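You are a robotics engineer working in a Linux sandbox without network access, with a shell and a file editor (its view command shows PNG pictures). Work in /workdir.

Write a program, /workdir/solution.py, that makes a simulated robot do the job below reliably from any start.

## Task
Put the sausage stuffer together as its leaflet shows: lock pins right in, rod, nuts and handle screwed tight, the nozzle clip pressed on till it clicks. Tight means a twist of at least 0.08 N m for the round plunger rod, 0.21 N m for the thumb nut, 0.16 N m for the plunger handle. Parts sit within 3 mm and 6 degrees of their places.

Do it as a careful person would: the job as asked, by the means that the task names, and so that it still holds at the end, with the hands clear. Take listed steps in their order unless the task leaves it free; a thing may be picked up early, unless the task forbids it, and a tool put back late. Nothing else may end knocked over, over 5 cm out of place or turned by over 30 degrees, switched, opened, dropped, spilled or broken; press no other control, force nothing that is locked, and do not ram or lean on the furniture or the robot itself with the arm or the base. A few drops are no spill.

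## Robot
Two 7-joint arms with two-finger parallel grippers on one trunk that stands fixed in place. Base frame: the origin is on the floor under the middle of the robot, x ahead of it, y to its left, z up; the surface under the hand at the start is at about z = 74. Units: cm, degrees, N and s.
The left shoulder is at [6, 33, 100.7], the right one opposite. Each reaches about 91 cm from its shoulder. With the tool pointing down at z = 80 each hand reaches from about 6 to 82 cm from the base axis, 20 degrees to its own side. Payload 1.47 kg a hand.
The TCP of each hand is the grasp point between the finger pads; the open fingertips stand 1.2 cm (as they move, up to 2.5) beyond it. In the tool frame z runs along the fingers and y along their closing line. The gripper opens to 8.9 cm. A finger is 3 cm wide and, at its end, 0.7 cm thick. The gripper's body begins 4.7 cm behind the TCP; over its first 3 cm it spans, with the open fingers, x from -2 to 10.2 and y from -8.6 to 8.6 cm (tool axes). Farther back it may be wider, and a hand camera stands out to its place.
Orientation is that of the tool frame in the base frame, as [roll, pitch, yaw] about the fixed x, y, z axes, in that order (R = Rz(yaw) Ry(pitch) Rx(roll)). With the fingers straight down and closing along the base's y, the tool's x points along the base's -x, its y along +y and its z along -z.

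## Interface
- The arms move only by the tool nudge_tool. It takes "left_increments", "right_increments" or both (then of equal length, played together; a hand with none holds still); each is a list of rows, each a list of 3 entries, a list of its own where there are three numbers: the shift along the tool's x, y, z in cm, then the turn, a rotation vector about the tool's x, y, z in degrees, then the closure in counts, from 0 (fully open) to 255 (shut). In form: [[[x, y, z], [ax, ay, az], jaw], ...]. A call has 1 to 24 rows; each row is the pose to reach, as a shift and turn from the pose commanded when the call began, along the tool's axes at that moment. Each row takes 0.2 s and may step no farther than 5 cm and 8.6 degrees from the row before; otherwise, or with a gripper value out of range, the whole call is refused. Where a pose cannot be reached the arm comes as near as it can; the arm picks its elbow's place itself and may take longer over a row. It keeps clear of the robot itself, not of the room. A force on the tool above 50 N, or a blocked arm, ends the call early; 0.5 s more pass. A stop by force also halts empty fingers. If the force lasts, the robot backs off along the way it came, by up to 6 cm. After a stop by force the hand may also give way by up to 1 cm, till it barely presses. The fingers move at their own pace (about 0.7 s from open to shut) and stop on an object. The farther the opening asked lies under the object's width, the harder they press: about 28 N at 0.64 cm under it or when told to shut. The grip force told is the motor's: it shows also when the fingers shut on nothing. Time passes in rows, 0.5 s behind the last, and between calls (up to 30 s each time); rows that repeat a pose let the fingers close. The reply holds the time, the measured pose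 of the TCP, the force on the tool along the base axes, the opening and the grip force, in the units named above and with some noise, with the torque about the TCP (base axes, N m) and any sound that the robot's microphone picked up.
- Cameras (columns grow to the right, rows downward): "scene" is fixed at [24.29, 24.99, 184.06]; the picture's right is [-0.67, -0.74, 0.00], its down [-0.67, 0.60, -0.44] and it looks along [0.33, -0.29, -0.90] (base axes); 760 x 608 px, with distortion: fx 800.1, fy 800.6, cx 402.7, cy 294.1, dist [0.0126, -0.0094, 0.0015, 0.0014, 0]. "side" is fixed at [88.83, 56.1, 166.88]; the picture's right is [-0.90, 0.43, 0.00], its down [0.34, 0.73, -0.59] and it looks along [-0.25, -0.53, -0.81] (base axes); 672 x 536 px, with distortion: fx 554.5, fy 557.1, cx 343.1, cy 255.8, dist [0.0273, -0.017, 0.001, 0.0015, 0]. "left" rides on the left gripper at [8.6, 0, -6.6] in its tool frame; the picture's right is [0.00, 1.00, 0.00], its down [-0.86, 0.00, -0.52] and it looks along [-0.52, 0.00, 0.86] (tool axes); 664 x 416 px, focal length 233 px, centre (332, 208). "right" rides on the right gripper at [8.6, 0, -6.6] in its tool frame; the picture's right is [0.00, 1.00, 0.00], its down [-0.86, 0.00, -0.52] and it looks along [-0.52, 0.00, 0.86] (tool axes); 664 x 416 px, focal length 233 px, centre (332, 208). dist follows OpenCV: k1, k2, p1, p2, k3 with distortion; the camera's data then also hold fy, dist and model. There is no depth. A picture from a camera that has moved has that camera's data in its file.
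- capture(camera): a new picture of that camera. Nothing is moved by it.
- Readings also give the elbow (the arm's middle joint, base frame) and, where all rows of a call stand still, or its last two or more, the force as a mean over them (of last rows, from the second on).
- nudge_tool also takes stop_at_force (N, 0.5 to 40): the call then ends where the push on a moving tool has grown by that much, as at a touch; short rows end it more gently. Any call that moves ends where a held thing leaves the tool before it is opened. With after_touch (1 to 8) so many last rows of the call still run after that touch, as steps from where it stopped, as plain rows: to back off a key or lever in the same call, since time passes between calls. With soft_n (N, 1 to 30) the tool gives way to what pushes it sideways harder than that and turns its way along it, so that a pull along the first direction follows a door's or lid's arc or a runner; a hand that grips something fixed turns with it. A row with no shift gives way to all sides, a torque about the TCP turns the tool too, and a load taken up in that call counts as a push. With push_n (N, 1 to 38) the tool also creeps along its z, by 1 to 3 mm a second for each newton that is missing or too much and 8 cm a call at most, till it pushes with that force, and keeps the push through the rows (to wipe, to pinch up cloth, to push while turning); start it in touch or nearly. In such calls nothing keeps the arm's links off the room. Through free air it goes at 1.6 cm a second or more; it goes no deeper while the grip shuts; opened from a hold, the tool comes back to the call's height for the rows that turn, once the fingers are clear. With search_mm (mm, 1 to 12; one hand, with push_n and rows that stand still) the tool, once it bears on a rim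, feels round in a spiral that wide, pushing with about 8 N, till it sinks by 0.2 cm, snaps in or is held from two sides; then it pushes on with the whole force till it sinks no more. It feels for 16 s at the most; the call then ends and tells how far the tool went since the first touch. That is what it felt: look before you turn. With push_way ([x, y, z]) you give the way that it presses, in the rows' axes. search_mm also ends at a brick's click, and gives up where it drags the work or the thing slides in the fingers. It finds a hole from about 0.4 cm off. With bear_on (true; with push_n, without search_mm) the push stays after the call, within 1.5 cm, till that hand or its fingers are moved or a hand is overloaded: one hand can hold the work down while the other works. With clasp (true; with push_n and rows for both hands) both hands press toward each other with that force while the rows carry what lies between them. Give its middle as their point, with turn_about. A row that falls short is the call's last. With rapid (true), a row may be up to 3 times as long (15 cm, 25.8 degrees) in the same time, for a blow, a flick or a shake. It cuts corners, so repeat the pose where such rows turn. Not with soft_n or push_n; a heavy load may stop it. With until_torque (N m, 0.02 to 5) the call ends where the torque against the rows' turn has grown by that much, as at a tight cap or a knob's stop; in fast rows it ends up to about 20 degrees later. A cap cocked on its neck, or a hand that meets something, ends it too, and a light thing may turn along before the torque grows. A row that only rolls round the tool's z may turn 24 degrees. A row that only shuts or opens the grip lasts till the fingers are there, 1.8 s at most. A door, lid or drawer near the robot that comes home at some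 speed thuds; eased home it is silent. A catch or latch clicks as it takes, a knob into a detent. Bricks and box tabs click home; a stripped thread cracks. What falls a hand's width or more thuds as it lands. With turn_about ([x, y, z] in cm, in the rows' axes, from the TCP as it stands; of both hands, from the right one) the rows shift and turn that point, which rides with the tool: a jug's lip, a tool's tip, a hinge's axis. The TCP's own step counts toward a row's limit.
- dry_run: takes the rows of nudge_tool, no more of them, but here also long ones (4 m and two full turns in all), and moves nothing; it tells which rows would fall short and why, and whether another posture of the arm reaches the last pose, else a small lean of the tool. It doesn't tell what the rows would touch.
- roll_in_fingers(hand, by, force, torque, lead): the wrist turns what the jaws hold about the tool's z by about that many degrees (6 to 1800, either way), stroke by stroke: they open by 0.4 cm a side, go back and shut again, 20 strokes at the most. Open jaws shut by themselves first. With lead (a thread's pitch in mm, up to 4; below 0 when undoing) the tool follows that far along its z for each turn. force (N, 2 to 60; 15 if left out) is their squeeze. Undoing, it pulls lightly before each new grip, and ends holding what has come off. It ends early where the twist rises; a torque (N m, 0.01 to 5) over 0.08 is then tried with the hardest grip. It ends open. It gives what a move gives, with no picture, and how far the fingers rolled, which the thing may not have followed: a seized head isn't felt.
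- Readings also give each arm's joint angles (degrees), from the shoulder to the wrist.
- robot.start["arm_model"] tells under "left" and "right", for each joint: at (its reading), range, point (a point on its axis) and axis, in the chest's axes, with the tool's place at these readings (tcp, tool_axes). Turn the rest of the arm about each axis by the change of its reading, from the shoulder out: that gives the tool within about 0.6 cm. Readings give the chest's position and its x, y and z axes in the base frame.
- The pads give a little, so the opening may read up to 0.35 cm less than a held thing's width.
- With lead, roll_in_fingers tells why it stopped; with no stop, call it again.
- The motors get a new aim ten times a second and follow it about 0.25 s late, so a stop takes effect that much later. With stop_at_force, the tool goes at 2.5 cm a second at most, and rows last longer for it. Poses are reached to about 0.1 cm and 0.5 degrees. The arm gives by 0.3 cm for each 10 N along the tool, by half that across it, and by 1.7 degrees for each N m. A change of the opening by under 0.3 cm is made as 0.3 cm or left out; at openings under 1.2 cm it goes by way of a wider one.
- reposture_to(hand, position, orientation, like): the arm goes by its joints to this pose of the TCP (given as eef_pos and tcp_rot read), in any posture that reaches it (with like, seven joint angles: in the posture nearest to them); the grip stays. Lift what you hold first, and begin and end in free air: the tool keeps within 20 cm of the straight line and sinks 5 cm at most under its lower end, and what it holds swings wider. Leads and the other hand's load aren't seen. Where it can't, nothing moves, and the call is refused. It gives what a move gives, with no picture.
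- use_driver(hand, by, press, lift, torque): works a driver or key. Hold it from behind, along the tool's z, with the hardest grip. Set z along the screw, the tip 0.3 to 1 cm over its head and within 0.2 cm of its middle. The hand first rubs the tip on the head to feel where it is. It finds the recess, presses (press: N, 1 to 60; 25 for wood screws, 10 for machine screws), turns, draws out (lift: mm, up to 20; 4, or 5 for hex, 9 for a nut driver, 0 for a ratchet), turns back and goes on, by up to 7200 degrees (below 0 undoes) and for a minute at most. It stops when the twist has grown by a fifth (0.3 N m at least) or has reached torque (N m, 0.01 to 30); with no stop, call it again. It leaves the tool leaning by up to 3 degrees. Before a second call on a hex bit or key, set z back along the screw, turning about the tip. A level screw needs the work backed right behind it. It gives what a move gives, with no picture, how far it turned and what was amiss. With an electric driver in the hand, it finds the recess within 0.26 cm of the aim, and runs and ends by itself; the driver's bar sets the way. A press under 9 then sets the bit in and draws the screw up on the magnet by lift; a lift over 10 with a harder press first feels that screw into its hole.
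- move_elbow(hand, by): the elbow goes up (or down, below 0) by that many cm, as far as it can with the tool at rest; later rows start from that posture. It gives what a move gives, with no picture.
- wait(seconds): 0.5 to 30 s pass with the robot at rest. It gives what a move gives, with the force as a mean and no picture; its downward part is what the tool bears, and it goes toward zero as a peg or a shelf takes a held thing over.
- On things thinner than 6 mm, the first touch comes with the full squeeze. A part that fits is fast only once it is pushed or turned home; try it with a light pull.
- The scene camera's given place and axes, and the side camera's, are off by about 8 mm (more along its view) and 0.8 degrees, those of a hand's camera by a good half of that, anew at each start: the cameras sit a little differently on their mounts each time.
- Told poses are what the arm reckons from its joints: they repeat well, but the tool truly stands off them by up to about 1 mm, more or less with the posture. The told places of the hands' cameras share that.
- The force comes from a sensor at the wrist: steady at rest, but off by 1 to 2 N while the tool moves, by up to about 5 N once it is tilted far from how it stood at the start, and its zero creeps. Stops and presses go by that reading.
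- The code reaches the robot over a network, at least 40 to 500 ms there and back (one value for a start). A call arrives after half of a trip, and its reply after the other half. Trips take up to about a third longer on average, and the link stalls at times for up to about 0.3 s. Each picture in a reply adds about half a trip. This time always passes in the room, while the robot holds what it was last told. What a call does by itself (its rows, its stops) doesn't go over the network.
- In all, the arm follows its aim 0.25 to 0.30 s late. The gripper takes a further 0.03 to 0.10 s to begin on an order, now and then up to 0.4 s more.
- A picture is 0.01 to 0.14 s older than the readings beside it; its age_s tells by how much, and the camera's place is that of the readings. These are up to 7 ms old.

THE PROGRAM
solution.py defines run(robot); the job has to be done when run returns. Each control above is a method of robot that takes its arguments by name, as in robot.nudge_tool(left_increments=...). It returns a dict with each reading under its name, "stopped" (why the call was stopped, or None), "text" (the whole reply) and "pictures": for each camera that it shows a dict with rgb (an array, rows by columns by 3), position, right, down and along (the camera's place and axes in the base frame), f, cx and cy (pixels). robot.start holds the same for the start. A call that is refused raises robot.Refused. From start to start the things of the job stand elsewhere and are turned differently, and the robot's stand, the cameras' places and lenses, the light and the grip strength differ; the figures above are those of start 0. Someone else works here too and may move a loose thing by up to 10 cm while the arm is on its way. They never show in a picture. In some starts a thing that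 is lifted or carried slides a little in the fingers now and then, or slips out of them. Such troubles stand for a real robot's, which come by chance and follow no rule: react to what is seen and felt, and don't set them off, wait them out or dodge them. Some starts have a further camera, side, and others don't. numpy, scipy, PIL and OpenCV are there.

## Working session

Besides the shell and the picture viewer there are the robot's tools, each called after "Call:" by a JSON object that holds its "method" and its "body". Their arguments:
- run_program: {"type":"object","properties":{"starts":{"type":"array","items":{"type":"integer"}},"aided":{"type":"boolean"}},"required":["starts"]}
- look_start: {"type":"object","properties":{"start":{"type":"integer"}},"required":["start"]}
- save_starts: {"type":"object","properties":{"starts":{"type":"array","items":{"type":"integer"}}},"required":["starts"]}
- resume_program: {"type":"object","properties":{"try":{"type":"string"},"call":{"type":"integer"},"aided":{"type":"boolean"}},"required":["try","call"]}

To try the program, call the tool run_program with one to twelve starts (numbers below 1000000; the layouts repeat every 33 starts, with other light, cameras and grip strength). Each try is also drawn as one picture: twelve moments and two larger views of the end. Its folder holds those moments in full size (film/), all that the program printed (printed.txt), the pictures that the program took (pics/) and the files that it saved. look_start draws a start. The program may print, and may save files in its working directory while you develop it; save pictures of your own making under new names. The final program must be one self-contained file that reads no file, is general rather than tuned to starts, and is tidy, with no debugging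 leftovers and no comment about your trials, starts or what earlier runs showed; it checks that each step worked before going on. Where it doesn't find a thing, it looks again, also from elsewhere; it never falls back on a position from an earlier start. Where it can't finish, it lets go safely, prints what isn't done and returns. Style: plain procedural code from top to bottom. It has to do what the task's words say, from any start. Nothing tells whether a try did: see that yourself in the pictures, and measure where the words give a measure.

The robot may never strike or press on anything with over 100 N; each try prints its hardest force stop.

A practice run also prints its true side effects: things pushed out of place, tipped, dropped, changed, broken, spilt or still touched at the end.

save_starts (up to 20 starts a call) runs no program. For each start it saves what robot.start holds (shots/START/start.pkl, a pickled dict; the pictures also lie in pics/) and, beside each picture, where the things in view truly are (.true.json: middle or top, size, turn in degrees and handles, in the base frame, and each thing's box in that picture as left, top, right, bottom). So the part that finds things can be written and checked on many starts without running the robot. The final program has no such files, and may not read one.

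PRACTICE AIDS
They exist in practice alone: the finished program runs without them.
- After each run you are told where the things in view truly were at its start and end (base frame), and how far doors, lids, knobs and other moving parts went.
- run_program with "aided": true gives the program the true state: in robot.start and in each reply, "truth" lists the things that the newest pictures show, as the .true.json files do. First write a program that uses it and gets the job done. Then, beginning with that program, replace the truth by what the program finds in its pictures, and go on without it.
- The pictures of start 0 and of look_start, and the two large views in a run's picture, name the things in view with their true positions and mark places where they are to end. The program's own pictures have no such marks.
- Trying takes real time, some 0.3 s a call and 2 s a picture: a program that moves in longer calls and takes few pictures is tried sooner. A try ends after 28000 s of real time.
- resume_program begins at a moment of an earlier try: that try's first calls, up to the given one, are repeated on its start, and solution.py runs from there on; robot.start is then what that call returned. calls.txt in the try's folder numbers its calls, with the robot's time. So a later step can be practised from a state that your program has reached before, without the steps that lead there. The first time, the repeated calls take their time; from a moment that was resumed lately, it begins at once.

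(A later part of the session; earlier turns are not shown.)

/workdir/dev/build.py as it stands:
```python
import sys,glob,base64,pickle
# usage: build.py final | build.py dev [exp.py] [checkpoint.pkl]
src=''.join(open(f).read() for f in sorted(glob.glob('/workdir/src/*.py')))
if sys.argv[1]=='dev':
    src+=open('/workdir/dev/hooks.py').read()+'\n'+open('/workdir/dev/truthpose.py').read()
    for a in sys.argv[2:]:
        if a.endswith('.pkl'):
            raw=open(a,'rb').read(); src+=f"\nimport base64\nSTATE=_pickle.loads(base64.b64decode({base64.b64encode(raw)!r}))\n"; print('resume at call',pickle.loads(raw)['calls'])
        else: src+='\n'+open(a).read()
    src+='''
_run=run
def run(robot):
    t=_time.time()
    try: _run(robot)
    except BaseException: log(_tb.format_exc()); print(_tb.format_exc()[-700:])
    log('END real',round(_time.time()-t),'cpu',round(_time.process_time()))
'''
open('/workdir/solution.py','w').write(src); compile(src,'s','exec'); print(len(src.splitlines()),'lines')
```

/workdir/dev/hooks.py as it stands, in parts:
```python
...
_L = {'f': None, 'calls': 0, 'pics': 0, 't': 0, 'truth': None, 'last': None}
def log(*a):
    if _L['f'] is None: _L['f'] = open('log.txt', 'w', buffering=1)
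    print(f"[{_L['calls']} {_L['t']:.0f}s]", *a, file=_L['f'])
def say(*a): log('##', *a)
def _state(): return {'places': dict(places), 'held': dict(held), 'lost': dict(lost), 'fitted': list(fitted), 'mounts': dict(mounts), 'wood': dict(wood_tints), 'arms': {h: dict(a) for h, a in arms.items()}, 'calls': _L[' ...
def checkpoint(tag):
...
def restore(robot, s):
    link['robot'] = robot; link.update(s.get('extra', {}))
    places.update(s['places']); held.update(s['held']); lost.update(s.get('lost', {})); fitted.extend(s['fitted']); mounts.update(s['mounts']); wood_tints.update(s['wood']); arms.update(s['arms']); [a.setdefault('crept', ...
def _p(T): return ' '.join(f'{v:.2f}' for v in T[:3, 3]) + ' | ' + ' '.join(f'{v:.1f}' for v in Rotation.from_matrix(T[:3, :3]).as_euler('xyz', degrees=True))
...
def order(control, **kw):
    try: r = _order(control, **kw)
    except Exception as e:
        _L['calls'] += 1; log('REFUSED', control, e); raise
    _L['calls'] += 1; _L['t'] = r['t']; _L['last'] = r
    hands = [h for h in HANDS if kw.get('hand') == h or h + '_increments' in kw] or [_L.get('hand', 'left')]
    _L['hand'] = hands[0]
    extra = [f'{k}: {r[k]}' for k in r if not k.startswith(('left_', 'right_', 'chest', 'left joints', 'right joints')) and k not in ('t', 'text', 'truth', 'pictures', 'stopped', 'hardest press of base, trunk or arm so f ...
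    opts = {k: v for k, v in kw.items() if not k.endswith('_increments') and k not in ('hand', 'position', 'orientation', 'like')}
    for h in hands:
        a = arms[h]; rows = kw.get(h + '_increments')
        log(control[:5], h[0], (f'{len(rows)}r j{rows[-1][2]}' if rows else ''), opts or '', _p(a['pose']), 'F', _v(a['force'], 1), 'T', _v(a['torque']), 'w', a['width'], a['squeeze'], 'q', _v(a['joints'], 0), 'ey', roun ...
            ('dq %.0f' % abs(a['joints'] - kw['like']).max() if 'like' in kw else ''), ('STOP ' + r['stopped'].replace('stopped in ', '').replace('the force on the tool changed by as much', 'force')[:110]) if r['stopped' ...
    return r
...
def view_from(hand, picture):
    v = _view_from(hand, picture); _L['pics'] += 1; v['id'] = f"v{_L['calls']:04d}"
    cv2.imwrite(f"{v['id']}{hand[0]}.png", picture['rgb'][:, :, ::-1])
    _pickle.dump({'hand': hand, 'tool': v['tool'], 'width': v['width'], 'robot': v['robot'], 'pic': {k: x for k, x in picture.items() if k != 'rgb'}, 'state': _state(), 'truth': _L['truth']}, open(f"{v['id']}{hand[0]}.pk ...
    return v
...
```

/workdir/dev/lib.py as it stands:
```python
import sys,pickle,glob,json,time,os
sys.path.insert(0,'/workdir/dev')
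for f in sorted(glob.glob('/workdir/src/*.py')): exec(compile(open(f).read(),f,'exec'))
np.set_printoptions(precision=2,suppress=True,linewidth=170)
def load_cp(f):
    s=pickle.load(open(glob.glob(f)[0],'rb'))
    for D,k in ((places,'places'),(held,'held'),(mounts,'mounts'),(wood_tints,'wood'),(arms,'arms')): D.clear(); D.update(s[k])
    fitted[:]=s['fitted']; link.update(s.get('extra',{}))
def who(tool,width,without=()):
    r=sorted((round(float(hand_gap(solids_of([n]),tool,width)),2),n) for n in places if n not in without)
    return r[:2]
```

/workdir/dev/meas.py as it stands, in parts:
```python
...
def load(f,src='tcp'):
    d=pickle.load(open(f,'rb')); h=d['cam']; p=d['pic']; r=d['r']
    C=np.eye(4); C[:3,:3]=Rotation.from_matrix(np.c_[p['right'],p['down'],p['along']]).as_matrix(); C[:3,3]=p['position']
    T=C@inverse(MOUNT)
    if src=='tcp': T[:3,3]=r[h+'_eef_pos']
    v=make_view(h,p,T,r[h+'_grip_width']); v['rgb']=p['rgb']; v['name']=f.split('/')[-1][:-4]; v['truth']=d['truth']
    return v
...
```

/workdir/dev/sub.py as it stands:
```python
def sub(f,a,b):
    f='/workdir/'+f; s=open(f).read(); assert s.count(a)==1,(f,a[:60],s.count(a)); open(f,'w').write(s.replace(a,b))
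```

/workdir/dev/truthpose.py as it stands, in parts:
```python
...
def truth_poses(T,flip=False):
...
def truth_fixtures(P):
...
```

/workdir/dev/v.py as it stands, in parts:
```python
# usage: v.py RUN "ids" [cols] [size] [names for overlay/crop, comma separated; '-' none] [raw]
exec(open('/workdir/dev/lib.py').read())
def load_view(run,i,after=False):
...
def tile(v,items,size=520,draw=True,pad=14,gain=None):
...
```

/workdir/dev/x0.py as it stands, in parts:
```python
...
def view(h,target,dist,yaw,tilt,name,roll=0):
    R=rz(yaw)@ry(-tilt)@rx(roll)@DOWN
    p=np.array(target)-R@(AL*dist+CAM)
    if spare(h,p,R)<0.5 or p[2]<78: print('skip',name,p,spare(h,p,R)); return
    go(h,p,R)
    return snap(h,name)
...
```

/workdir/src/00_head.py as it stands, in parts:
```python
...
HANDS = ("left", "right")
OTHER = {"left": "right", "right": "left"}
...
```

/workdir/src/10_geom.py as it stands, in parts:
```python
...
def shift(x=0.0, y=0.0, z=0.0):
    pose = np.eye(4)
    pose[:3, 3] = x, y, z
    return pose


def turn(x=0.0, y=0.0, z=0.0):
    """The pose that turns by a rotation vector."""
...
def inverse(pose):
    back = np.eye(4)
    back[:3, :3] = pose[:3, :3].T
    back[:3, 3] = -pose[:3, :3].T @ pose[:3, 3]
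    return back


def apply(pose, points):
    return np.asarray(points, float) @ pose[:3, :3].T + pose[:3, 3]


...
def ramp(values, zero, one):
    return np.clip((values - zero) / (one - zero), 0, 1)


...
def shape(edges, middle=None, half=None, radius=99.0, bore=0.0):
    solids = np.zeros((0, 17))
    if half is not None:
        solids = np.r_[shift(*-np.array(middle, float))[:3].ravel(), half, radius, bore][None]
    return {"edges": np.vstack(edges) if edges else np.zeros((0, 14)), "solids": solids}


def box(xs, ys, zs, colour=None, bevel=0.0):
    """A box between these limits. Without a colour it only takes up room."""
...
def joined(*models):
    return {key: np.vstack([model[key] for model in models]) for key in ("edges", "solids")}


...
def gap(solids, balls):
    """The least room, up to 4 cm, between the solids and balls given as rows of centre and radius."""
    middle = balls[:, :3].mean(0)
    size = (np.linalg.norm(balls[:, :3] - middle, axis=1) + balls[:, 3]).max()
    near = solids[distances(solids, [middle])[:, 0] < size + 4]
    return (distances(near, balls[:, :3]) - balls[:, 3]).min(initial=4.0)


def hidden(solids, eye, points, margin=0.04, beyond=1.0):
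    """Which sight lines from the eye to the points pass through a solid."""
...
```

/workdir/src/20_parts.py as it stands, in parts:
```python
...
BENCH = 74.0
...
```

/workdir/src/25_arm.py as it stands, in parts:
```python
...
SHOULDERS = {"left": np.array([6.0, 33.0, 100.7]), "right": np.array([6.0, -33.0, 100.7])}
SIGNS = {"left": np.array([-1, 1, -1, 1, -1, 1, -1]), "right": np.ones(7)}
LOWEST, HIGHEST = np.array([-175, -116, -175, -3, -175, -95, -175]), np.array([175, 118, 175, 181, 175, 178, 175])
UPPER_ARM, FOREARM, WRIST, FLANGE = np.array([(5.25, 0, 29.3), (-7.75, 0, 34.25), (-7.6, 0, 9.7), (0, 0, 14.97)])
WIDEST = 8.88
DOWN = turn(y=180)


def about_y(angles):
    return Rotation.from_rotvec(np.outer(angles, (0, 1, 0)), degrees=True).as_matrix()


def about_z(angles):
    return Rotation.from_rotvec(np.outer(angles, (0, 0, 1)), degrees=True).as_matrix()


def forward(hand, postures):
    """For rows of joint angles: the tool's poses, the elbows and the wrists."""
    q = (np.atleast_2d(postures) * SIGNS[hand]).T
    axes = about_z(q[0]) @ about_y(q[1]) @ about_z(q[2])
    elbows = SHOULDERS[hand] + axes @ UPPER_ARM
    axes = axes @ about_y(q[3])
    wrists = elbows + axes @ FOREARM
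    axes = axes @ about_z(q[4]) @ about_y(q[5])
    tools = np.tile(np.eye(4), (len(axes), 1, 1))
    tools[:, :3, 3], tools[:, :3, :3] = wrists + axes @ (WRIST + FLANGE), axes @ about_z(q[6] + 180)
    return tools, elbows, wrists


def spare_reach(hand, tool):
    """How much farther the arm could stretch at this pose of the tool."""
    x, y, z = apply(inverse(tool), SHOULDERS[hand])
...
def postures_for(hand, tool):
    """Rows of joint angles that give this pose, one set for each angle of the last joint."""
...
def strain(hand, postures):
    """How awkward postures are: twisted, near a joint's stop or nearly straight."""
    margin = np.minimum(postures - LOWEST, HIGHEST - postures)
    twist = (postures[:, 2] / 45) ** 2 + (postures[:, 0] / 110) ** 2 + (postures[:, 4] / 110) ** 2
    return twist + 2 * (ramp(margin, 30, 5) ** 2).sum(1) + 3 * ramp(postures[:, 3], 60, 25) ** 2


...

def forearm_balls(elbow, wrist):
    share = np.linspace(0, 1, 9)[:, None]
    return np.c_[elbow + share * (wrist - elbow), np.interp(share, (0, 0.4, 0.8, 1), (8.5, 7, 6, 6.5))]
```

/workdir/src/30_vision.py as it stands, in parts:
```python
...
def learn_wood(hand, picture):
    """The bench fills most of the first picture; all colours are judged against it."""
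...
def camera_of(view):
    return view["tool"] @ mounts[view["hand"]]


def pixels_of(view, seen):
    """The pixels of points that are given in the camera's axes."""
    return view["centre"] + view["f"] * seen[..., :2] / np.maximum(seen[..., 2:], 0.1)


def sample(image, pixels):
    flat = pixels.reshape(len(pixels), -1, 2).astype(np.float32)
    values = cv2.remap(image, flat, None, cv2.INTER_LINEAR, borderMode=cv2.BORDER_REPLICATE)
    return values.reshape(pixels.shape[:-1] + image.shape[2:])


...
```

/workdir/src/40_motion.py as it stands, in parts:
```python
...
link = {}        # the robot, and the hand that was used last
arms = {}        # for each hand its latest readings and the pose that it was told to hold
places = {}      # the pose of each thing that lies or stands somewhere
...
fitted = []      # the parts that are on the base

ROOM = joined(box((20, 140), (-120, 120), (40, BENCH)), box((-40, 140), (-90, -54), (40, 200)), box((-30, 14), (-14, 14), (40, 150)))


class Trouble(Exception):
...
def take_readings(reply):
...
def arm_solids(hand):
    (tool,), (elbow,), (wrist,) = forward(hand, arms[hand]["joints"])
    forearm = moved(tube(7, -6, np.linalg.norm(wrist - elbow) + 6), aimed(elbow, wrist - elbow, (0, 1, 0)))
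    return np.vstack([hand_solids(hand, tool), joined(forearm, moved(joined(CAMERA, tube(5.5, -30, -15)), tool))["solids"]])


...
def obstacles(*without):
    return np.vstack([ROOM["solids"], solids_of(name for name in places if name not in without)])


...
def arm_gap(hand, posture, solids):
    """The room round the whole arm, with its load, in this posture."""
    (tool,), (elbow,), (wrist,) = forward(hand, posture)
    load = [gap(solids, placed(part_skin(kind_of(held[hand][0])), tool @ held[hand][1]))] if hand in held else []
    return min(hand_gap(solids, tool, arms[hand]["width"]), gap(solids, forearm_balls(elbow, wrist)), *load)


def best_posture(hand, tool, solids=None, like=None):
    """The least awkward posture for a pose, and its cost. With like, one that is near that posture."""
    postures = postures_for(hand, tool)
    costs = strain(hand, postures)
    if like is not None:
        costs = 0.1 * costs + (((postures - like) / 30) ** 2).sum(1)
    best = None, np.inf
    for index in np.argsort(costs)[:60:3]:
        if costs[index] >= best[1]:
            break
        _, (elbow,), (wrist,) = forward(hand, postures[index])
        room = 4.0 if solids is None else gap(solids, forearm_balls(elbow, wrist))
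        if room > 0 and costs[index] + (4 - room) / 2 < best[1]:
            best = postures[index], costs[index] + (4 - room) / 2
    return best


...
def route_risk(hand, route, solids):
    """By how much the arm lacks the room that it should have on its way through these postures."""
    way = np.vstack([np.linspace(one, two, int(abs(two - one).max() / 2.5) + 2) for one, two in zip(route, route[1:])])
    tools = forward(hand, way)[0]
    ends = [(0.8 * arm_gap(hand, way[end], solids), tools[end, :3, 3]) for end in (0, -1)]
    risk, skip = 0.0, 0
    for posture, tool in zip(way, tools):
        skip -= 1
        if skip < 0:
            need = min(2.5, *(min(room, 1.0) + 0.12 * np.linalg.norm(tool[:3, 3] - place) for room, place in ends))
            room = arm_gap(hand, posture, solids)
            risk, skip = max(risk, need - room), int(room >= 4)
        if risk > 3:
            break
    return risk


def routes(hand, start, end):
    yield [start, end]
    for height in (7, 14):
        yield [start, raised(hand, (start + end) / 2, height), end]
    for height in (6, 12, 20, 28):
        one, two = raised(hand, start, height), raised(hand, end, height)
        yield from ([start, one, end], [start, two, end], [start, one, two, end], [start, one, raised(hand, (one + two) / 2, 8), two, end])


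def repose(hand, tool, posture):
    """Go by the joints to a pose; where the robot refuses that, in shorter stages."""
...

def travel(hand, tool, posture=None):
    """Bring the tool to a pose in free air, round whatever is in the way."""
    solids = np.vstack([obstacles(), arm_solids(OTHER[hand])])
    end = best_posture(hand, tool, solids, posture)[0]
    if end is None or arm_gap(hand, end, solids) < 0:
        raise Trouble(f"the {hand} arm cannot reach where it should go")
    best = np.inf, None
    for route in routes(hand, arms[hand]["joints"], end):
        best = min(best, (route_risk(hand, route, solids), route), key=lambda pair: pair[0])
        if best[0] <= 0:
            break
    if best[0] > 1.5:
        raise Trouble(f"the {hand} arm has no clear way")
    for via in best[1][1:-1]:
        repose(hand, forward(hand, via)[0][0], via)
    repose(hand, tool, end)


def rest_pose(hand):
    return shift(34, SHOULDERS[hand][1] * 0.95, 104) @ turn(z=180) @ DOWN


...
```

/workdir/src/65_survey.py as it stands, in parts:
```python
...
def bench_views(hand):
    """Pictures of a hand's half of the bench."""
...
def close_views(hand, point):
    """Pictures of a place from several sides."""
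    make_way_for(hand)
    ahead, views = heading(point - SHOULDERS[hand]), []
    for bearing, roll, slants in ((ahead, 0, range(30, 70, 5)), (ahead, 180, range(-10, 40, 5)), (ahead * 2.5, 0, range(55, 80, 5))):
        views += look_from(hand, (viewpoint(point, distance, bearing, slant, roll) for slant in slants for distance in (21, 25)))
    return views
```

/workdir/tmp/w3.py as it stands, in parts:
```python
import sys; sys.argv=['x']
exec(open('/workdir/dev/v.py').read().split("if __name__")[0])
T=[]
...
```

```bash
cd /workdir; python3 - <<'E'
exec(open('dev/sub.py').read())
sub('src/25_arm.py','''    """For rows of joint angles: the tool's poses, the elbows and the wrists."""
''','''    """For rows of joint angles: the tool's poses, and balls that cover the arm from the elbow to the wrist."""
''')
sub('src/25_arm.py','''    wrists = elbows + axes @ FOREARM
    axes = axes @ about_z(q[4]) @ about_y(q[5])
''','''    wrists = elbows + axes @ FOREARM
    mirror = (1, SIGNS[hand][0], 1)
    near = elbows[:, :, None] + axes @ (ELBOW_BALLS[:, :3] * mirror).T
    axes = axes @ about_z(q[4])
    far = wrists[:, :, None] + axes @ (WRIST_BALLS[:, :3] * mirror).T
    balls = np.tile(np.vstack([ELBOW_BALLS, WRIST_BALLS]), (len(axes), 1, 1))
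    balls[:, :, :3] = np.dstack([near, far]).transpose(0, 2, 1)
    axes = axes @ about_y(q[5])
''')
sub('src/25_arm.py','''    return tools, elbows, wrists
''','''    return tools, balls


def wall_room(hand, postures):
    """How far the arm stays from the wall on the right."""
    balls = forward(hand, postures)[1]
    return (balls[:, :, 1] - balls[:, :, 3]).min(1) - room["wall"]
''')
sub('src/25_arm.py','''WIDEST = 8.88
DOWN = turn(y=180)
''','''ELBOW_BALLS = np.array([(0, 0, 0, 6.5), (0, -8, 0, 5), (-3.5, -4.5, 5, 5), (-7.75, -1, 10, 5.2), (-7.75, 0, 15, 5), (-7.75, 0, 20, 4.8)])
WRIST_BALLS = np.array([(0, -3.5, -10, 4.4), (0, -6, -5, 4.2), (0, -6, 0, 4.5), (0, 0, 0, 6)])
WIDEST = 8.88
DOWN = turn(y=180)
room = {}        # the y of the wall on the right, and the solids of that wall, the bench and the robot's trunk


def set_wall(y):
    solids = joined(box((15, 140), (-120, 120), (40, BENCH)), box((36, 140), (y - 30, y), (40, 200)), box((-30, 14), (-14, 14), (40, 150)))["solids"]
    room.update(wall=y, solids=solids)
''')
sub('src/25_arm.py','''    """How awkward postures are: twisted, near a joint's stop or nearly straight."""
    margin = np.minimum(postures - LOWEST, HIGHEST - postures)
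''','''    """How awkward postures are: twisted, near a joint's stop, nearly straight or near the wall."""
    margin = np.minimum(postures - LOWEST, HIGHEST - postures)
    beside = wall_room(hand, postures) if len(postures) else np.zeros(0)
''')
sub('src/25_arm.py','''3 * ramp(postures[:, 3], 60, 25) ** 2
''','''3 * ramp(postures[:, 3], 60, 25) ** 2 + np.where(
        beside < 2, np.inf, 3 * ramp(beside, 6, 2) ** 2)
''')
s=open('src/25_arm.py').read(); open('src/25_arm.py','w').write(s[:s.index('\n\ndef forearm_balls')])
sub('src/40_motion.py','''ROOM = joined(box((20, 140), (-120, 120), (40, BENCH)), box((-40, 140), (-90, -54), (40, 200)), box((-30, 14), (-14, 14), (40, 150)))

''','')
sub('src/40_motion.py','''    (tool,), (elbow,), (wrist,) = forward(hand, arms[hand]["joints"])
''','''    (tool,), (balls,) = forward(hand, arms[hand]["joints"])
    elbow, wrist = balls[0, :3], balls[-1, :3]
''')
sub('src/40_motion.py','''    (tool,), (elbow,), (wrist,) = forward(hand, posture)
''','''    (tool,), (balls,) = forward(hand, posture)
''')
sub('src/40_motion.py','gap(solids, forearm_balls(elbow, wrist)), *load)','gap(solids, balls), *load)')
sub('src/40_motion.py','''        _, (elbow,), (wrist,) = forward(hand, postures[index])
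        room = 4.0 if solids is None else gap(solids, forearm_balls(elbow, wrist))
        if room > 0 and costs[index] + (4 - room) / 2 < best[1]:
            best = postures[index], costs[index] + (4 - room) / 2
''','''        space = 4.0 if solids is None else gap(solids, forward(hand, postures[index])[1][0])
        if space > 0 and costs[index] + (4 - space) / 2 < best[1]:
            best = postures[index], costs[index] + (4 - space) / 2
''')
sub('src/40_motion.py','''    risk, skip = 0.0, 0
    for posture, tool in zip(way, tools):
        skip -= 1
        if skip < 0:
            need = min(2.5, *(min(room, 1.0) + 0.12 * np.linalg.norm(tool[:3, 3] - place) for room, place in ends))
            room = arm_gap(hand, posture, solids)
            risk, skip = max(risk, need - room), int(room >= 4)
''','''    beside = wall_room(hand, way)
    if (beside < np.minimum(1.8, beside[0] - 0.05 + 0.15 * abs(way - way[0])[:, :4].max(1))).any():
        return np.inf
    risk, skip = 0.0, 0
    for posture, tool in zip(way, tools):
        skip -= 1
        if skip < 0:
            need = min(2.5, *(min(space, 1.0) + 0.12 * np.linalg.norm(tool[:3, 3] - place) for space, place in ends))
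            space = arm_gap(hand, posture, solids)
            risk, skip = max(risk, need - space), int(space >= 4)
''')
sub('src/40_motion.py','''    for height in (7, 14):
''','''    for height in (0, 7, 14):
''')
sub('src/40_motion.py','''    solids = np.vstack([obstacles(), arm_solids(OTHER[hand])])
    end = best''','''    if wall_room(hand, arms[hand]["joints"])[0] < 1.5:
        tuck_in(hand)
    solids = np.vstack([obstacles(), arm_solids(OTHER[hand])])
    end = best''')
sub('src/40_motion.py','''def travel(hand''','''def tuck_in(hand):
    """Swing the elbow away from the wall while the tool stays where it is."""
    postures = postures_for(hand, arms[hand]["pose"])
    postures = postures[wall_room(hand, postures) > 4]
    repose(hand, arms[hand]["pose"], postures[np.linalg.norm(postures - arms[hand]["joints"], axis=1).argmin()])


def travel(hand''')
sub('src/40_motion.py','shift(34, SHOULDERS[hand][1] * 0.95, 104)','shift(34, 31 if hand == "left" else -27, 104)')
import glob
for f in glob.glob('src/*.py'):
    s=open(f).read(); open(f,'w').write(s.replace('ROOM["solids"]','room["solids"]'))
sub('dev/hooks.py',"'held': dict(held), ","'held': dict(held), 'wall': room['wall'], ")
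sub('dev/hooks.py',"held.update(s['held']); ","held.update(s['held']); set_wall(s.get('wall', -58)); ")
sub('dev/hooks.py',"'ey', round(r[h + '_elbow'][1]),","'ey', round(min(99, wall_room(h, a['joints'])[0])),")
sub('dev/lib.py',"    fitted[:]=s['fitted'];","    fitted[:]=s['fitted']; set_wall(s.get('wall',-58));")
sub('dev/v.py',"    fitted[:]=s['fitted'];","    fitted[:]=s['fitted']; set_wall(s.get('wall',-58));")
E
grep -n "\broom\b" src/*.py | grep -v 'room\["' | cut -c1-170
```

```text
src/10_geom.py:113:    """A box between these limits. Without a colour it only takes up room."""
src/10_geom.py:194:    """The least room, up to 4 cm, between the solids and balls given as rows of centre and radius."""
src/25_arm.py:13:room = {}        # the y of the wall on the right, and the solids of that wall, the bench and the robot's trunk
src/25_arm.py:18:    room.update(wall=y, solids=solids)
src/40_motion.py:100:    """The room round the whole arm, with its load, in this posture."""
src/40_motion.py:132:    """By how much the arm lacks the room that it should have on its way through these postures."""
src/60_grasp.py:5:# the room to leave on each side, how far below the point the pads may go, and a cost.
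src/70_handling.py:61:def draw_back(hand, room=0.5):
src/70_handling.py:63:    set_jaws(hand, arms[hand]["width"] + 2 * room + 0.2)
src/70_handling.py:67:def let_go(hand, room=0.5):
src/70_handling.py:70:    draw_back(hand, room)
src/70_handling.py:101:            room = gap(solids, balls)
src/70_handling.py:102:            if room > 1.5:
src/70_handling.py:103:                spots.append((2 * (4 - room) + (np.hypot(x - 48, y - np.clip(middle[1], -20, 20)) + abs(yaw) / 10) / 10, spot))
src/70_handling.py:131:def in_the_way(solids, room):
src/70_handling.py:132:    return [name for name in places if name != "base" and gap(solids, placed(part_skin(kind_of(name)), places[name])) < room]
src/80_steps.py:227:    """A grip on the piston's hub that leaves room for the other hand to turn the rod."""
```

```bash
cd /workdir; sed -i 's/room\["/ROOM["/g; s/^room = {}   /ROOM = {}   /; s/    room.update(wall/    ROOM.update(wall/' src/*.py; sed -i "s/room\['wall'\]/ROOM['wall']/" dev/hooks.py
cat >> src/65_survey.py <<'E'


def on_bench(view, grid):
    """The pixels of a grid of points, and which of these the picture shows."""
    seen = apply(inverse(camera_of(view)), grid)
    pixels = pixels_of(view, seen)
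    shown = (seen[..., 2] > 1) & (pixels > 0).all(-1) & (pixels < view["shades"].shape[1::-1]).all(-1)
    shown[shown] = ~hidden(view["robot"], camera_of(view)[:3, 3], grid[shown], margin=-0.3)
    return pixels, shown


def find_wall(view):
    """The wall stands where the bench's wood ends on the right, and no nearer than the elbow is now."""
    ys = np.arange(-42, -70, -0.2)
    pixels, shown = on_bench(view, np.stack(np.meshgrid(np.arange(30, 60), ys, BENCH), axis=-1)[:, :, 0])
    shades = sample(view["shades"], pixels)
    warmth = np.ma.median(np.ma.array(shades[..., 1:].sum(2) / (shades[..., 0] + 12), mask=~shown), axis=1)
    edge = ys[3 + (warmth[:-6] - warmth[6:]).argmax()]
    set_wall(0)
    set_wall(min(edge, wall_room("right", arms["right"]["joints"])[0]))
E
cat > dev/exp2.py <<'E'
def run(robot):
    link['robot']=robot; take_readings(robot.start); _L['truth']=robot.start['truth']; set_wall(-49)
    for h in HANDS: learn_wood(h,robot.start['pictures'][h])
    find_wall(view_from('right',robot.start['pictures']['right'])); log('wall',ROOM['wall'])
    places['unknown']=shift(z=BENCH)
    V=bench_views('left')+bench_views('right'); del places['unknown']
    P=truth_poses(robot.start['truth']); 
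    places.update(P); places.update(truth_fixtures(P))
    W=close_views('right',apply(places['base'],(-1,0,4)))+close_views('left',apply(places['base'],(-1,0,4)))
    log(len(V),len(W))
E
cat > tmp/r4.py <<'E'
exec(open('/workdir/dev/lib.py').read())
for n in range(36):
    s=pickle.load(open(f'shots/{n}/start.pkl','rb')); take_readings(s); learn_wood('right',s['pictures']['right'])
    find_wall(view_from('right',s['pictures']['right'])); print(n,round(ROOM['wall'],1),wall_room('right',arms['right']['joints']).round(1),end='; ')
E
python3 tmp/r4.py; python3 dev/build.py dev dev/exp2.py
```

```text
0 -53.4 [0.1]; 1 -49.6 [0.3]; 2 -48.6 [0.]; 3 -58.2 [1.6]; 4 -58.6 [2.6]; 5 -49.2 [0.4]; 6 -54.6 [0.8]; 7 -49.0 [0.2]; 8 -58.4 [1.]; 9 -47.6 [0.9]; 10 -48.9 [0.]; 11 -48.6 [0.5]; 12 -49.2 [0.5]; 13 -49.8 [0.9]; 14 -48.4 [0.9]; 15 -49.1 [0.]; 16 -49.1 [0.]; 17 -54.1 [0.]; 18 -59.4 [0.]; 19 -49.0 [0.]; 20 -54.2 [3.5]; 21 -49.6 [0.3]; 22 -49.0 [0.]; 23 -59.0 [1.1]; 24 -53.9 [0.]; 25 -49.4 [0.6]; 26 -49.1 [0.]; 27 -49.2 [0.1]; 28 -49.3 [0.]; 29 -48.1 [0.]; 30 -49.4 [3.8]; 31 -49.2 [0.]; 32 -53.6 [2.4]; 33 -54.2 [0.8]; 34 -49.1 [0.]; 35 -48.6 [0.6]; 1734 lines
```

Call:
{"method": "run_program", "body": {"starts": [1,4,9,11,15,18,27,28], "aided": true}}

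```text
start 1: the program ran to its end; ended at 38 s after 21 calls; force stops 0; side effects: none; picture: runs/035_start1/film.png
truly, at the start (base frame, cm): stuffer base middle [65.7, 8.1, 77.7], turned -98.0 degrees; yellow gasket middle [47.2, -8.2, 75.5], turned -98.0 degrees; white piston middle [78.3, -31.0, 76.3], turned 47.0 degrees; blue seal middle [45.5, -19.6, 75.6], turned -98.0 degrees; steel barrel middle [73.6, -11.2, 79.0], turned -89.0 degrees; square post middle [72.8, 38.3, 84.3], turned -97.0 degrees; lock pin middle [52.4, 19.1, 74.8], turned -106.0 degrees; square post middle [71.5, 28.4, 84.3], turned -97.0 degrees; lock pin middle [53.5, 12.0, 74.8], turned -98.0 degrees; red crossbar middle [63.1, -21.5, 74.7], turned 97.0 degrees; white nozzle middle [47.8, 37.0, 76.8], turned -88.0 degrees; thumb nut middle [52.8, 5.5, 74.9], turned -83.0 degrees; thumb nut middle [40.1, 11.0, 74.9], turned 73.0 degrees; round plunger rod middle [72.2, 33.4, 81.1], turned -97.0 degrees; plunger handle middle [60.9, 24.8, 75.1], turned 4.0 degrees; nozzle clip middle [44.9, 18.3, 74.7], turned -43.0 degrees
truly, at the end (base frame, cm): stuffer base middle [65.7, 8.1, 77.7], turned -98.0 degrees; yellow gasket middle [47.2, -8.2, 75.5], turned -98.0 degrees; white piston middle [78.3, -31.0, 76.3], turned 47.0 degrees; blue seal middle [45.5, -19.6, 75.6], turned -98.0 degrees; steel barrel middle [73.6, -11.2, 79.0], turned -89.0 degrees; square post middle [72.8, 38.3, 84.3], turned -97.0 degrees; lock pin middle [52.4, 19.1, 74.8], turned -106.0 degrees; square post middle [71.5, 28.4, 84.3], turned -97.0 degrees; lock pin middle [53.5, 12.0, 74.8], turned -98.0 degrees; red crossbar middle [63.1, -21.5, 74.7], turned 97.0 degrees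; white nozzle middle [47.8, 37.0, 76.8], turned -88.0 degrees; thumb nut middle [52.8, 5.5, 74.9], turned -83.0 degrees; thumb nut middle [40.1, 11.0, 74.9], turned 73.0 degrees; round plunger rod middle [72.2, 33.4, 81.1], turned -97.0 degrees; plunger handle middle [60.9, 24.8, 75.1], turned 4.0 degrees; nozzle clip middle [44.9, 18.3, 74.7], turned -43.0 degrees
lution.py", line 1723, in run
    V=bench_views('left')+bench_views('right'); del places['unknown']
                          ~~~~~~~~~~~^^^^^^^^^
  File "solution.py", line 1187, in bench_views
    views += look_from(hand, (shift(-back, 0, up) @ place @ turn(y=-tilt) @ DOWN for back, up in ((0, 0), (0, 4), (4, 8), (10, 8))))
             ~~~~~~~~~^^^^^^^^^^^^^^^^^^^^^^^^^^^^^^^^^^^^^^^^^^^^^^^^^^^^^^^^^^^^^^^^^^^^^^^^^^^^^^^^^^^^^^^^^^^^^^^^^^^^^^^^^^^^^^
  File "solution.py", line 1175, in look_from
    travel(hand, tool)
    ~~~~~~^^^^^^^^^^^^
  File "solution.py", line 815, in travel
    raise Trouble(f"the {hand} arm has no clear way")
<run_path>.Trouble: the right arm has no clear way

start 4: the program ran to its end; ended at 72 s after 35 calls; force stops 0; side effects: none; picture: runs/035_start4/film.png
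truly, at the start (base frame, cm): stuffer base middle [69.6, -3.6, 77.7], turned -83.0 degrees; yellow gasket middle [52.4, -22.2, 75.5], turned -85.0 degrees; white piston middle [69.3, -22.3, 76.3], turned 156.0 degrees; blue seal middle [53.3, -33.7, 75.6], turned -85.0 degrees; steel barrel middle [35.2, -10.5, 79.0], turned -4.0 degrees; square post middle [73.5, 25.5, 84.3], turned -90.0 degrees; lock pin middle [52.7, 5.1, 74.8], turned -103.0 degrees; square post middle [73.5, 15.5, 84.3], turned -90.0 degrees; lock pin middle [57.2, 0.9, 74.8], turned -89.0 degrees; red crossbar middle [68.2, -43.9, 74.7], turned 172.0 degrees; white nozzle middle [61.0, 25.3, 76.8], turned -90.0 degrees; thumb nut middle [57.4, -5.5, 74.9], turned 96.0 degrees; thumb nut middle [49.6, -1.7, 74.9], turned 73.0 degrees; round plunger rod middle [73.5, 20.5, 81.1], turned -90.0 degrees; plunger handle middle [63.3, 14.8, 75.1], turned 141.0 degrees; nozzle clip middle [43.9, 28.6, 74.7], turned -164.0 degrees
truly, at the end (base frame, cm): stuffer base middle [69.6, -3.6, 77.7], turned -83.0 degrees; yellow gasket middle [52.4, -22.2, 75.5], turned -85.0 degrees; white piston middle [69.3, -22.3, 76.3], turned 156.0 degrees; blue seal middle [53.3, -33.7, 75.6], turned -85.0 degrees; steel barrel middle [35.2, -10.5, 79.0], turned -4.0 degrees; square post middle [73.5, 25.5, 84.3], turned -90.0 degrees; lock pin middle [52.7, 5.1, 74.8], turned -103.0 degrees; square post middle [73.5, 15.5, 84.3], turned -90.0 degrees; lock pin middle [57.2, 0.9, 74.8], turned -89.0 degrees; red crossbar middle [68.2, -43.9, 74.7], turned 172.0 degrees; white nozzle middle [61.0, 25.3, 76.8], turned -90.0 degrees; thumb nut middle [57.4, -5.5, 74.9], turned 96.0 degrees; thumb nut middle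 [49.6, -1.7, 74.9], turned 73.0 degrees; round plunger rod middle [73.5, 20.5, 81.1], turned -90.0 degrees; plunger handle middle [63.3, 14.8, 75.1], turned 141.0 degrees; nozzle clip middle [43.9, 28.6, 74.7], turned -164.0 degrees

start 9: the program ran to its end; ended at 37 s after 21 calls; force stops 0; side effects: none; picture: runs/035_start9/film.png
truly, at the start (base frame, cm): stuffer base middle [67.9, 9.9, 77.7], turned -93.0 degrees; yellow gasket middle [48.1, -10.5, 75.5], turned -111.0 degrees; white piston middle [65.6, -33.1, 76.3], turned -39.0 degrees; blue seal middle [43.9, -21.2, 75.6], turned -111.0 degrees; steel barrel middle [81.1, -32.5, 79.0], turned -157.0 degrees; square post middle [71.7, 37.2, 84.3], turned -88.0 degrees; lock pin middle [50.5, 18.9, 74.8], turned -112.0 degrees; square post middle [72.1, 27.2, 84.3], turned -88.0 degrees; lock pin middle [55.9, 11.9, 74.8], turned -121.0 degrees; red crossbar middle [69.1, -15.2, 74.7], turned -86.0 degrees; white nozzle middle [57.6, 45.5, 76.8], turned -121.0 degrees; thumb nut middle [45.3, 8.2, 74.9], turned 10.0 degrees; thumb nut middle [56.6, 6.4, 74.9], turned -93.0 degrees; round plunger rod middle [71.9, 32.2, 81.1], turned -88.0 degrees; plunger handle middle [55.0, 27.2, 75.1], turned -138.0 degrees; nozzle clip middle [39.6, 23.9, 74.7], turned -168.0 degrees
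truly, at the end (base frame, cm): stuffer base middle [67.9, 9.9, 77.7], turned -93.0 degrees; yellow gasket middle [48.1, -10.5, 75.5], turned -111.0 degrees; white piston middle [65.6, -33.1, 76.3], turned -39.0 degrees; blue seal middle [43.9, -21.2, 75.6], turned -111.0 degrees; steel barrel middle [81.1, -32.5, 79.0], turned -157.0 degrees; square post middle [71.7, 37.2, 84.3], turned -88.0 degrees; lock pin middle [50.5, 18.9, 74.8], turned -112.0 degrees; square post middle [72.1, 27.2, 84.3], turned -88.0 degrees; lock pin middle [55.9, 11.9, 74.8], turned -121.0 degrees; red crossbar middle [69.1, -15.2, 74.7], turned -86.0 degrees; white nozzle middle [57.6, 45.5, 76.8], turned -121.0 degrees; thumb nut middle [45.3, 8.2, 74.9], turned 10.0 degrees; thumb nut middle [56.6, 6.4, 74.9], turned -93.0 degrees; round plunger rod middle [71.9, 32.2, 81.1], turned -88.0 degrees; plunger handle middle [55.0, 27.2, 75.1], turned -138.0 degrees; nozzle clip middle [39.6, 23.9, 74.7], turned -168.0 degrees
lution.py", line 1723, in run
    V=bench_views('left')+bench_views('right'); del places['unknown']
                          ~~~~~~~~~~~^^^^^^^^^
  File "solution.py", line 1187, in bench_views
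    views += look_from(hand, (shift(-back, 0, up) @ place @ turn(y=-tilt) @ DOWN for back, up in ((0, 0), (0, 4), (4, 8), (10, 8))))
             ~~~~~~~~~^^^^^^^^^^^^^^^^^^^^^^^^^^^^^^^^^^^^^^^^^^^^^^^^^^^^^^^^^^^^^^^^^^^^^^^^^^^^^^^^^^^^^^^^^^^^^^^^^^^^^^^^^^^^^^
  File "solution.py", line 1175, in look_from
    travel(hand, tool)
    ~~~~~~^^^^^^^^^^^^
  File "solution.py", line 815, in travel
    raise Trouble(f"the {hand} arm has no clear way")
<run_path>.Trouble: the right arm has no clear way

start 11: the program ran to its end; ended at 35 s after 21 calls; force stops 0; side effects: none; picture: runs/035_start11/film.png
truly, at the start (base frame, cm): stuffer base middle [66.2, 8.0, 77.7], turned -90.0 degrees; yellow gasket middle [53.1, -13.4, 75.5], turned -96.0 degrees; white piston middle [69.1, -27.0, 76.3], turned 10.0 degrees; blue seal middle [52.0, -24.9, 75.6], turned -96.0 degrees; steel barrel middle [66.4, -11.7, 79.0], turned 118.0 degrees; square post middle [73.5, 35.5, 84.3], turned -90.0 degrees; lock pin middle [51.0, 15.7, 74.8], turned -105.0 degrees; square post middle [73.5, 25.5, 84.3], turned -90.0 degrees; lock pin middle [52.6, 6.8, 74.8], turned -93.0 degrees; red crossbar middle [59.9, -37.4, 74.7], turned 13.0 degrees; white nozzle middle [61.6, 42.1, 76.8], turned -58.0 degrees; thumb nut middle [54.9, 0.8, 74.9], turned 78.0 degrees; thumb nut middle [43.4, -5.1, 74.9], turned -90.0 degrees; round plunger rod middle [73.5, 30.5, 81.1], turned -90.0 degrees; plunger handle middle [59.4, 34.3, 75.1], turned -178.0 degrees; nozzle clip middle [46.6, 22.3, 74.7], turned -5.0 degrees
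truly, at the end (base frame, cm): stuffer base middle [66.2, 8.0, 77.7], turned -90.0 degrees; yellow gasket middle [53.1, -13.4, 75.5], turned -96.0 degrees; white piston middle [69.1, -27.0, 76.3], turned 10.0 degrees; blue seal middle [52.0, -24.9, 75.6], turned -96.0 degrees; steel barrel middle [66.4, -11.7, 79.0], turned 118.0 degrees; square post middle [73.5, 35.5, 84.3], turned -90.0 degrees; lock pin middle [51.0, 15.7, 74.8], turned -105.0 degrees; square post middle [73.5, 25.5, 84.3], turned -90.0 degrees; lock pin middle [52.6, 6.8, 74.8], turned -93.0 degrees; red crossbar middle [59.9, -37.4, 74.7], turned 13.0 degrees; white nozzle middle [61.6, 42.1, 76.8], turned -58.0 degrees; thumb nut middle [54.9, 0.8, 74.9], turned 78.0 degrees; thumb nut middle [43.4, -5.1, 74.9], turned -90.0 degrees; round plunger rod middle [73.5, 30.5, 81.1], turned -90.0 degrees; plunger handle middle [59.4, 34.3, 75.1], turned -178.0 degrees; nozzle clip middle [46.6, 22.3, 74.7], turned -5.0 degrees
lution.py", line 1723, in run
    V=bench_views('left')+bench_views('right'); del places['unknown']
                          ~~~~~~~~~~~^^^^^^^^^
  File "solution.py", line 1187, in bench_views
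    views += look_from(hand, (shift(-back, 0, up) @ place @ turn(y=-tilt) @ DOWN for back, up in ((0, 0), (0, 4), (4, 8), (10, 8))))
             ~~~~~~~~~^^^^^^^^^^^^^^^^^^^^^^^^^^^^^^^^^^^^^^^^^^^^^^^^^^^^^^^^^^^^^^^^^^^^^^^^^^^^^^^^^^^^^^^^^^^^^^^^^^^^^^^^^^^^^^
  File "solution.py", line 1175, in look_from
    travel(hand, tool)
    ~~~~~~^^^^^^^^^^^^
  File "solution.py", line 815, in travel
    raise Trouble(f"the {hand} arm has no clear way")
<run_path>.Trouble: the right arm has no clear way

start 15: the program ran to its end; ended at 40 s after 21 calls; force stops 0; side effects: none; picture: runs/035_start15/film.png
truly, at the start (base frame, cm): stuffer base middle [68.2, 9.5, 77.7], turned -96.0 degrees; yellow gasket middle [43.6, -11.1, 75.5], turned -74.0 degrees; white piston middle [89.9, -20.7, 76.3], turned 140.0 degrees; blue seal middle [46.8, -22.2, 75.6], turned -74.0 degrees; steel barrel middle [71.8, -14.4, 79.0], turned -92.0 degrees; square post middle [73.5, 35.5, 84.3], turned -90.0 degrees; lock pin middle [50.7, 16.3, 74.8], turned -97.0 degrees; square post middle [73.5, 25.5, 84.3], turned -90.0 degrees; lock pin middle [56.2, 20.6, 74.8], turned -83.0 degrees; red crossbar middle [63.0, -13.8, 74.7], turned -85.0 degrees; white nozzle middle [52.0, 43.0, 76.8], turned -77.0 degrees; thumb nut middle [53.8, 5.7, 74.9], turned -38.0 degrees; thumb nut middle [56.9, -5.4, 74.9], turned 77.0 degrees; round plunger rod middle [73.5, 30.5, 81.1], turned -90.0 degrees; plunger handle middle [58.8, 34.1, 75.1], turned 7.0 degrees; nozzle clip middle [47.9, 22.0, 74.7], turned 164.0 degrees
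truly, at the end (base frame, cm): stuffer base middle [68.2, 9.5, 77.7], turned -96.0 degrees; yellow gasket middle [43.6, -11.1, 75.5], turned -74.0 degrees; white piston middle [89.9, -20.7, 76.3], turned 140.0 degrees; blue seal middle [46.8, -22.2, 75.6], turned -74.0 degrees; steel barrel middle [71.8, -14.4, 79.0], turned -92.0 degrees; square post middle [73.5, 35.5, 84.3], turned -90.0 degrees; lock pin middle [50.7, 16.3, 74.8], turned -97.0 degrees; square post middle [73.5, 25.5, 84.3], turned -90.0 degrees; lock pin middle [56.2, 20.6, 74.8], turned -83.0 degrees; red crossbar middle [63.0, -13.8, 74.7], turned -85.0 degrees; white nozzle middle [52.0, 43.0, 76.8], turned -77.0 degrees; thumb nut middle [53.8, 5.7, 74.9], turned -38.0 degrees; thumb nut middle [56.9, -5.4, 74.9], turned 77.0 degrees; round plunger rod middle [73.5, 30.5, 81.1], turned -90.0 degrees; plunger handle middle [58.8, 34.1, 75.1], turned 7.0 degrees; nozzle clip middle [47.9, 22.0, 74.7], turned 164.0 degrees
lution.py", line 1723, in run
    V=bench_views('left')+bench_views('right'); del places['unknown']
                          ~~~~~~~~~~~^^^^^^^^^
  File "solution.py", line 1187, in bench_views
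    views += look_from(hand, (shift(-back, 0, up) @ place @ turn(y=-tilt) @ DOWN for back, up in ((0, 0), (0, 4), (4, 8), (10, 8))))
             ~~~~~~~~~^^^^^^^^^^^^^^^^^^^^^^^^^^^^^^^^^^^^^^^^^^^^^^^^^^^^^^^^^^^^^^^^^^^^^^^^^^^^^^^^^^^^^^^^^^^^^^^^^^^^^^^^^^^^^^
  File "solution.py", line 1175, in look_from
    travel(hand, tool)
    ~~~~~~^^^^^^^^^^^^
  File "solution.py", line 815, in travel
    raise Trouble(f"the {hand} arm has no clear way")
<run_path>.Trouble: the right arm has no clear way

start 18: the program ran to its end; ended at 82 s after 37 calls; force stops 0; side effects: none; picture: runs/035_start18/film.png
truly, at the start (base frame, cm): stuffer base middle [67.8, -3.2, 77.7], turned -94.0 degrees; yellow gasket middle [54.7, -21.8, 75.5], turned -99.0 degrees; white piston middle [74.3, -42.7, 76.3], turned -129.0 degrees; blue seal middle [52.9, -33.2, 75.6], turned -99.0 degrees; steel barrel middle [73.0, -26.1, 79.0], turned -76.0 degrees; square post middle [73.5, 25.5, 84.3], turned -90.0 degrees; lock pin middle [55.0, 7.9, 74.8], turned -96.0 degrees; square post middle [73.5, 15.5, 84.3], turned -90.0 degrees; lock pin middle [54.0, -3.2, 74.8], turned -88.0 degrees; red crossbar middle [63.5, -30.4, 74.7], turned -88.0 degrees; white nozzle middle [61.4, 30.3, 76.8], turned -86.0 degrees; thumb nut middle [47.1, -10.4, 74.9], turned -143.0 degrees; thumb nut middle [43.2, -17.4, 74.9], turned -113.0 degrees; round plunger rod middle [73.5, 20.5, 81.1], turned -90.0 degrees; plunger handle middle [58.8, 17.4, 75.1], turned -58.0 degrees; nozzle clip middle [48.0, 2.9, 74.7], turned -78.0 degrees
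truly, at the end (base frame, cm): stuffer base middle [67.8, -3.2, 77.7], turned -94.0 degrees; yellow gasket middle [54.7, -21.8, 75.5], turned -99.0 degrees; white piston middle [74.3, -42.7, 76.3], turned -129.0 degrees; blue seal middle [52.9, -33.2, 75.6], turned -99.0 degrees; steel barrel middle [73.0, -26.1, 79.0], turned -76.0 degrees; square post middle [73.5, 25.5, 84.3], turned -90.0 degrees; lock pin middle [55.0, 7.9, 74.8], turned -96.0 degrees; square post middle [73.5, 15.5, 84.3], turned -90.0 degrees; lock pin middle [54.0, -3.2, 74.8], turned -88.0 degrees; red crossbar middle [63.5, -30.4, 74.7], turned -88.0 degrees; white nozzle middle [61.4, 30.3, 76.8], turned -86.0 degrees; thumb nut middle [47.1, -10.4, 74.9], turned -143.0 degrees; thumb nut middle [43.2, -17.4, 74.9], turned -113.0 degrees; round plunger rod middle [73.5, 20.5, 81.1], turned -90.0 degrees; plunger handle middle [58.8, 17.4, 75.1], turned -58.0 degrees; nozzle clip middle [48.0, 2.9, 74.7], turned -78.0 degrees

start 27: the program ran to its end; ended at 35 s after 21 calls; force stops 0; side effects: none; picture: runs/035_start27/film.png
truly, at the start (base frame, cm): stuffer base middle [66.4, 9.0, 77.7], turned -98.0 degrees; yellow gasket middle [55.1, -14.0, 75.5], turned -88.0 degrees; white piston middle [92.9, -21.2, 76.3], turned 151.0 degrees; blue seal middle [55.6, -25.5, 75.6], turned -88.0 degrees; steel barrel middle [73.1, -11.1, 79.0], turned -97.0 degrees; square post middle [73.3, 37.8, 84.3], turned -89.0 degrees; lock pin middle [51.8, 14.0, 74.8], turned -85.0 degrees; square post middle [73.5, 27.8, 84.3], turned -89.0 degrees; lock pin middle [51.8, 6.1, 74.8], turned -102.0 degrees; red crossbar middle [64.1, -14.5, 74.7], turned -84.0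 degrees; white nozzle middle [66.0, 46.5, 76.8], turned -79.0 degrees; thumb nut middle [45.6, 8.7, 74.9], turned 49.0 degrees; thumb nut middle [42.5, -10.8, 74.9], turned 164.0 degrees; round plunger rod middle [73.4, 32.8, 81.1], turned -89.0 degrees; plunger handle middle [55.3, 31.4, 75.1], turned 76.0 degrees; nozzle clip middle [47.9, 20.8, 74.7], turned -148.0 degrees
truly, at the end (base frame, cm): stuffer base middle [66.4, 9.0, 77.7], turned -98.0 degrees; yellow gasket middle [55.1, -14.0, 75.5], turned -88.0 degrees; white piston middle [92.9, -21.2, 76.3], turned 151.0 degrees; blue seal middle [55.6, -25.5, 75.6], turned -88.0 degrees; steel barrel middle [73.1, -11.1, 79.0], turned -97.0 degrees; square post middle [73.3, 37.8, 84.3], turned -89.0 degrees; lock pin middle [51.8, 14.0, 74.8], turned -85.0 degrees; square post middle [73.5, 27.8, 84.3], turned -89.0 degrees; lock pin middle [51.8, 6.1, 74.8], turned -102.0 degrees; red crossbar middle [64.1, -14.5, 74.7], turned -84.0 degrees; white nozzle middle [66.0, 46.5, 76.8], turned -79.0 degrees; thumb nut middle [45.6, 8.7, 74.9], turned 49.0 degrees; thumb nut middle [42.5, -10.8, 74.9], turned 164.0 degrees; round plunger rod middle [73.4, 32.8, 81.1], turned -89.0 degrees; plunger handle middle [55.3, 31.4, 75.1], turned 76.0 degrees; nozzle clip middle [47.9, 20.8, 74.7], turned -148.0 degrees
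lution.py", line 1723, in run
    V=bench_views('left')+bench_views('right'); del places['unknown']
                          ~~~~~~~~~~~^^^^^^^^^
  File "solution.py", line 1187, in bench_views
    views += look_from(hand, (shift(-back, 0, up) @ place @ turn(y=-tilt) @ DOWN for back, up in ((0, 0), (0, 4), (4, 8), (10, 8))))
             ~~~~~~~~~^^^^^^^^^^^^^^^^^^^^^^^^^^^^^^^^^^^^^^^^^^^^^^^^^^^^^^^^^^^^^^^^^^^^^^^^^^^^^^^^^^^^^^^^^^^^^^^^^^^^^^^^^^^^^^
  File "solution.py", line 1175, in look_from
    travel(hand, tool)
    ~~~~~~^^^^^^^^^^^^
  File "solution.py", line 815, in travel
    raise Trouble(f"the {hand} arm has no clear way")
<run_path>.Trouble: the right arm has no clear way

start 28: the program ran to its end; ended at 37 s after 21 calls; force stops 0; side effects: none; picture: runs/035_start28/film.png
truly, at the start (base frame, cm): stuffer base middle [65.3, 8.2, 77.7], turned -88.0 degrees; yellow gasket middle [53.7, -11.0, 75.5], turned -90.0 degrees; white piston middle [84.7, -32.3, 76.3], turned 56.0 degrees; blue seal middle [53.7, -22.5, 75.6], turned -90.0 degrees; steel barrel middle [70.6, -12.4, 79.0], turned -85.0 degrees; square post middle [73.2, 37.3, 84.3], turned -96.0 degrees; lock pin middle [53.9, 4.6, 74.8], turned -61.0 degrees; square post middle [72.3, 27.4, 84.3], turned -96.0 degrees; lock pin middle [50.7, 14.1, 74.8], turned -57.0 degrees; red crossbar middle [61.9, -24.7, 74.7], turned 91.0 degrees; white nozzle middle [59.0, 41.8, 76.8], turned -72.0 degrees; thumb nut middle [54.2, -0.9, 74.9], turned -15.0 degrees; thumb nut middle [44.0, 3.9, 74.9], turned -61.0 degrees; round plunger rod middle [72.8, 32.3, 81.1], turned -96.0 degrees; plunger handle middle [60.8, 27.6, 75.1], turned -117.0 degrees; nozzle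 clip middle [49.5, 27.5, 74.7], turned -111.0 degrees
truly, at the end (base frame, cm): stuffer base middle [65.3, 8.2, 77.7], turned -88.0 degrees; yellow gasket middle [53.7, -11.0, 75.5], turned -90.0 degrees; white piston middle [84.7, -32.3, 76.3], turned 56.0 degrees; blue seal middle [53.7, -22.5, 75.6], turned -90.0 degrees; steel barrel middle [70.6, -12.4, 79.0], turned -85.0 degrees; square post middle [73.2, 37.3, 84.3], turned -96.0 degrees; lock pin middle [53.9, 4.6, 74.8], turned -61.0 degrees; square post middle [72.3, 27.4, 84.3], turned -96.0 degrees; lock pin middle [50.7, 14.1, 74.8], turned -57.0 degrees; red crossbar middle [61.9, -24.7, 74.7], turned 91.0 degrees; white nozzle middle [59.0, 41.8, 76.8], turned -72.0 degrees; thumb nut middle [54.2, -0.9, 74.9], turned -15.0 degrees; thumb nut middle [44.0, 3.9, 74.9], turned -61.0 degrees; round plunger rod middle [72.8, 32.3, 81.1], turned -96.0 degrees; plunger handle middle [60.8, 27.6, 75.1], turned -117.0 degrees; nozzle clip middle [49.5, 27.5, 74.7], turned -111.0 degrees
lution.py", line 1723, in run
    V=bench_views('left')+bench_views('right'); del places['unknown']
                          ~~~~~~~~~~~^^^^^^^^^
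  File "solution.py", line 1187, in bench_views
    views += look_from(hand, (shift(-back, 0, up) @ place @ turn(y=-tilt) @ DOWN for back, up in ((0, 0), (0, 4), (4, 8), (10, 8))))
             ~~~~~~~~~^^^^^^^^^^^^^^^^^^^^^^^^^^^^^^^^^^^^^^^^^^^^^^^^^^^^^^^^^^^^^^^^^^^^^^^^^^^^^^^^^^^^^^^^^^^^^^^^^^^^^^^^^^^^^^
  File "solution.py", line 1175, in look_from
    travel(hand, tool)
    ~~~~~~^^^^^^^^^^^^
  File "solution.py", line 815, in travel
    raise Trouble(f"the {hand} arm has no clear way")
<run_path>.Trouble: the right arm has no clear way
```

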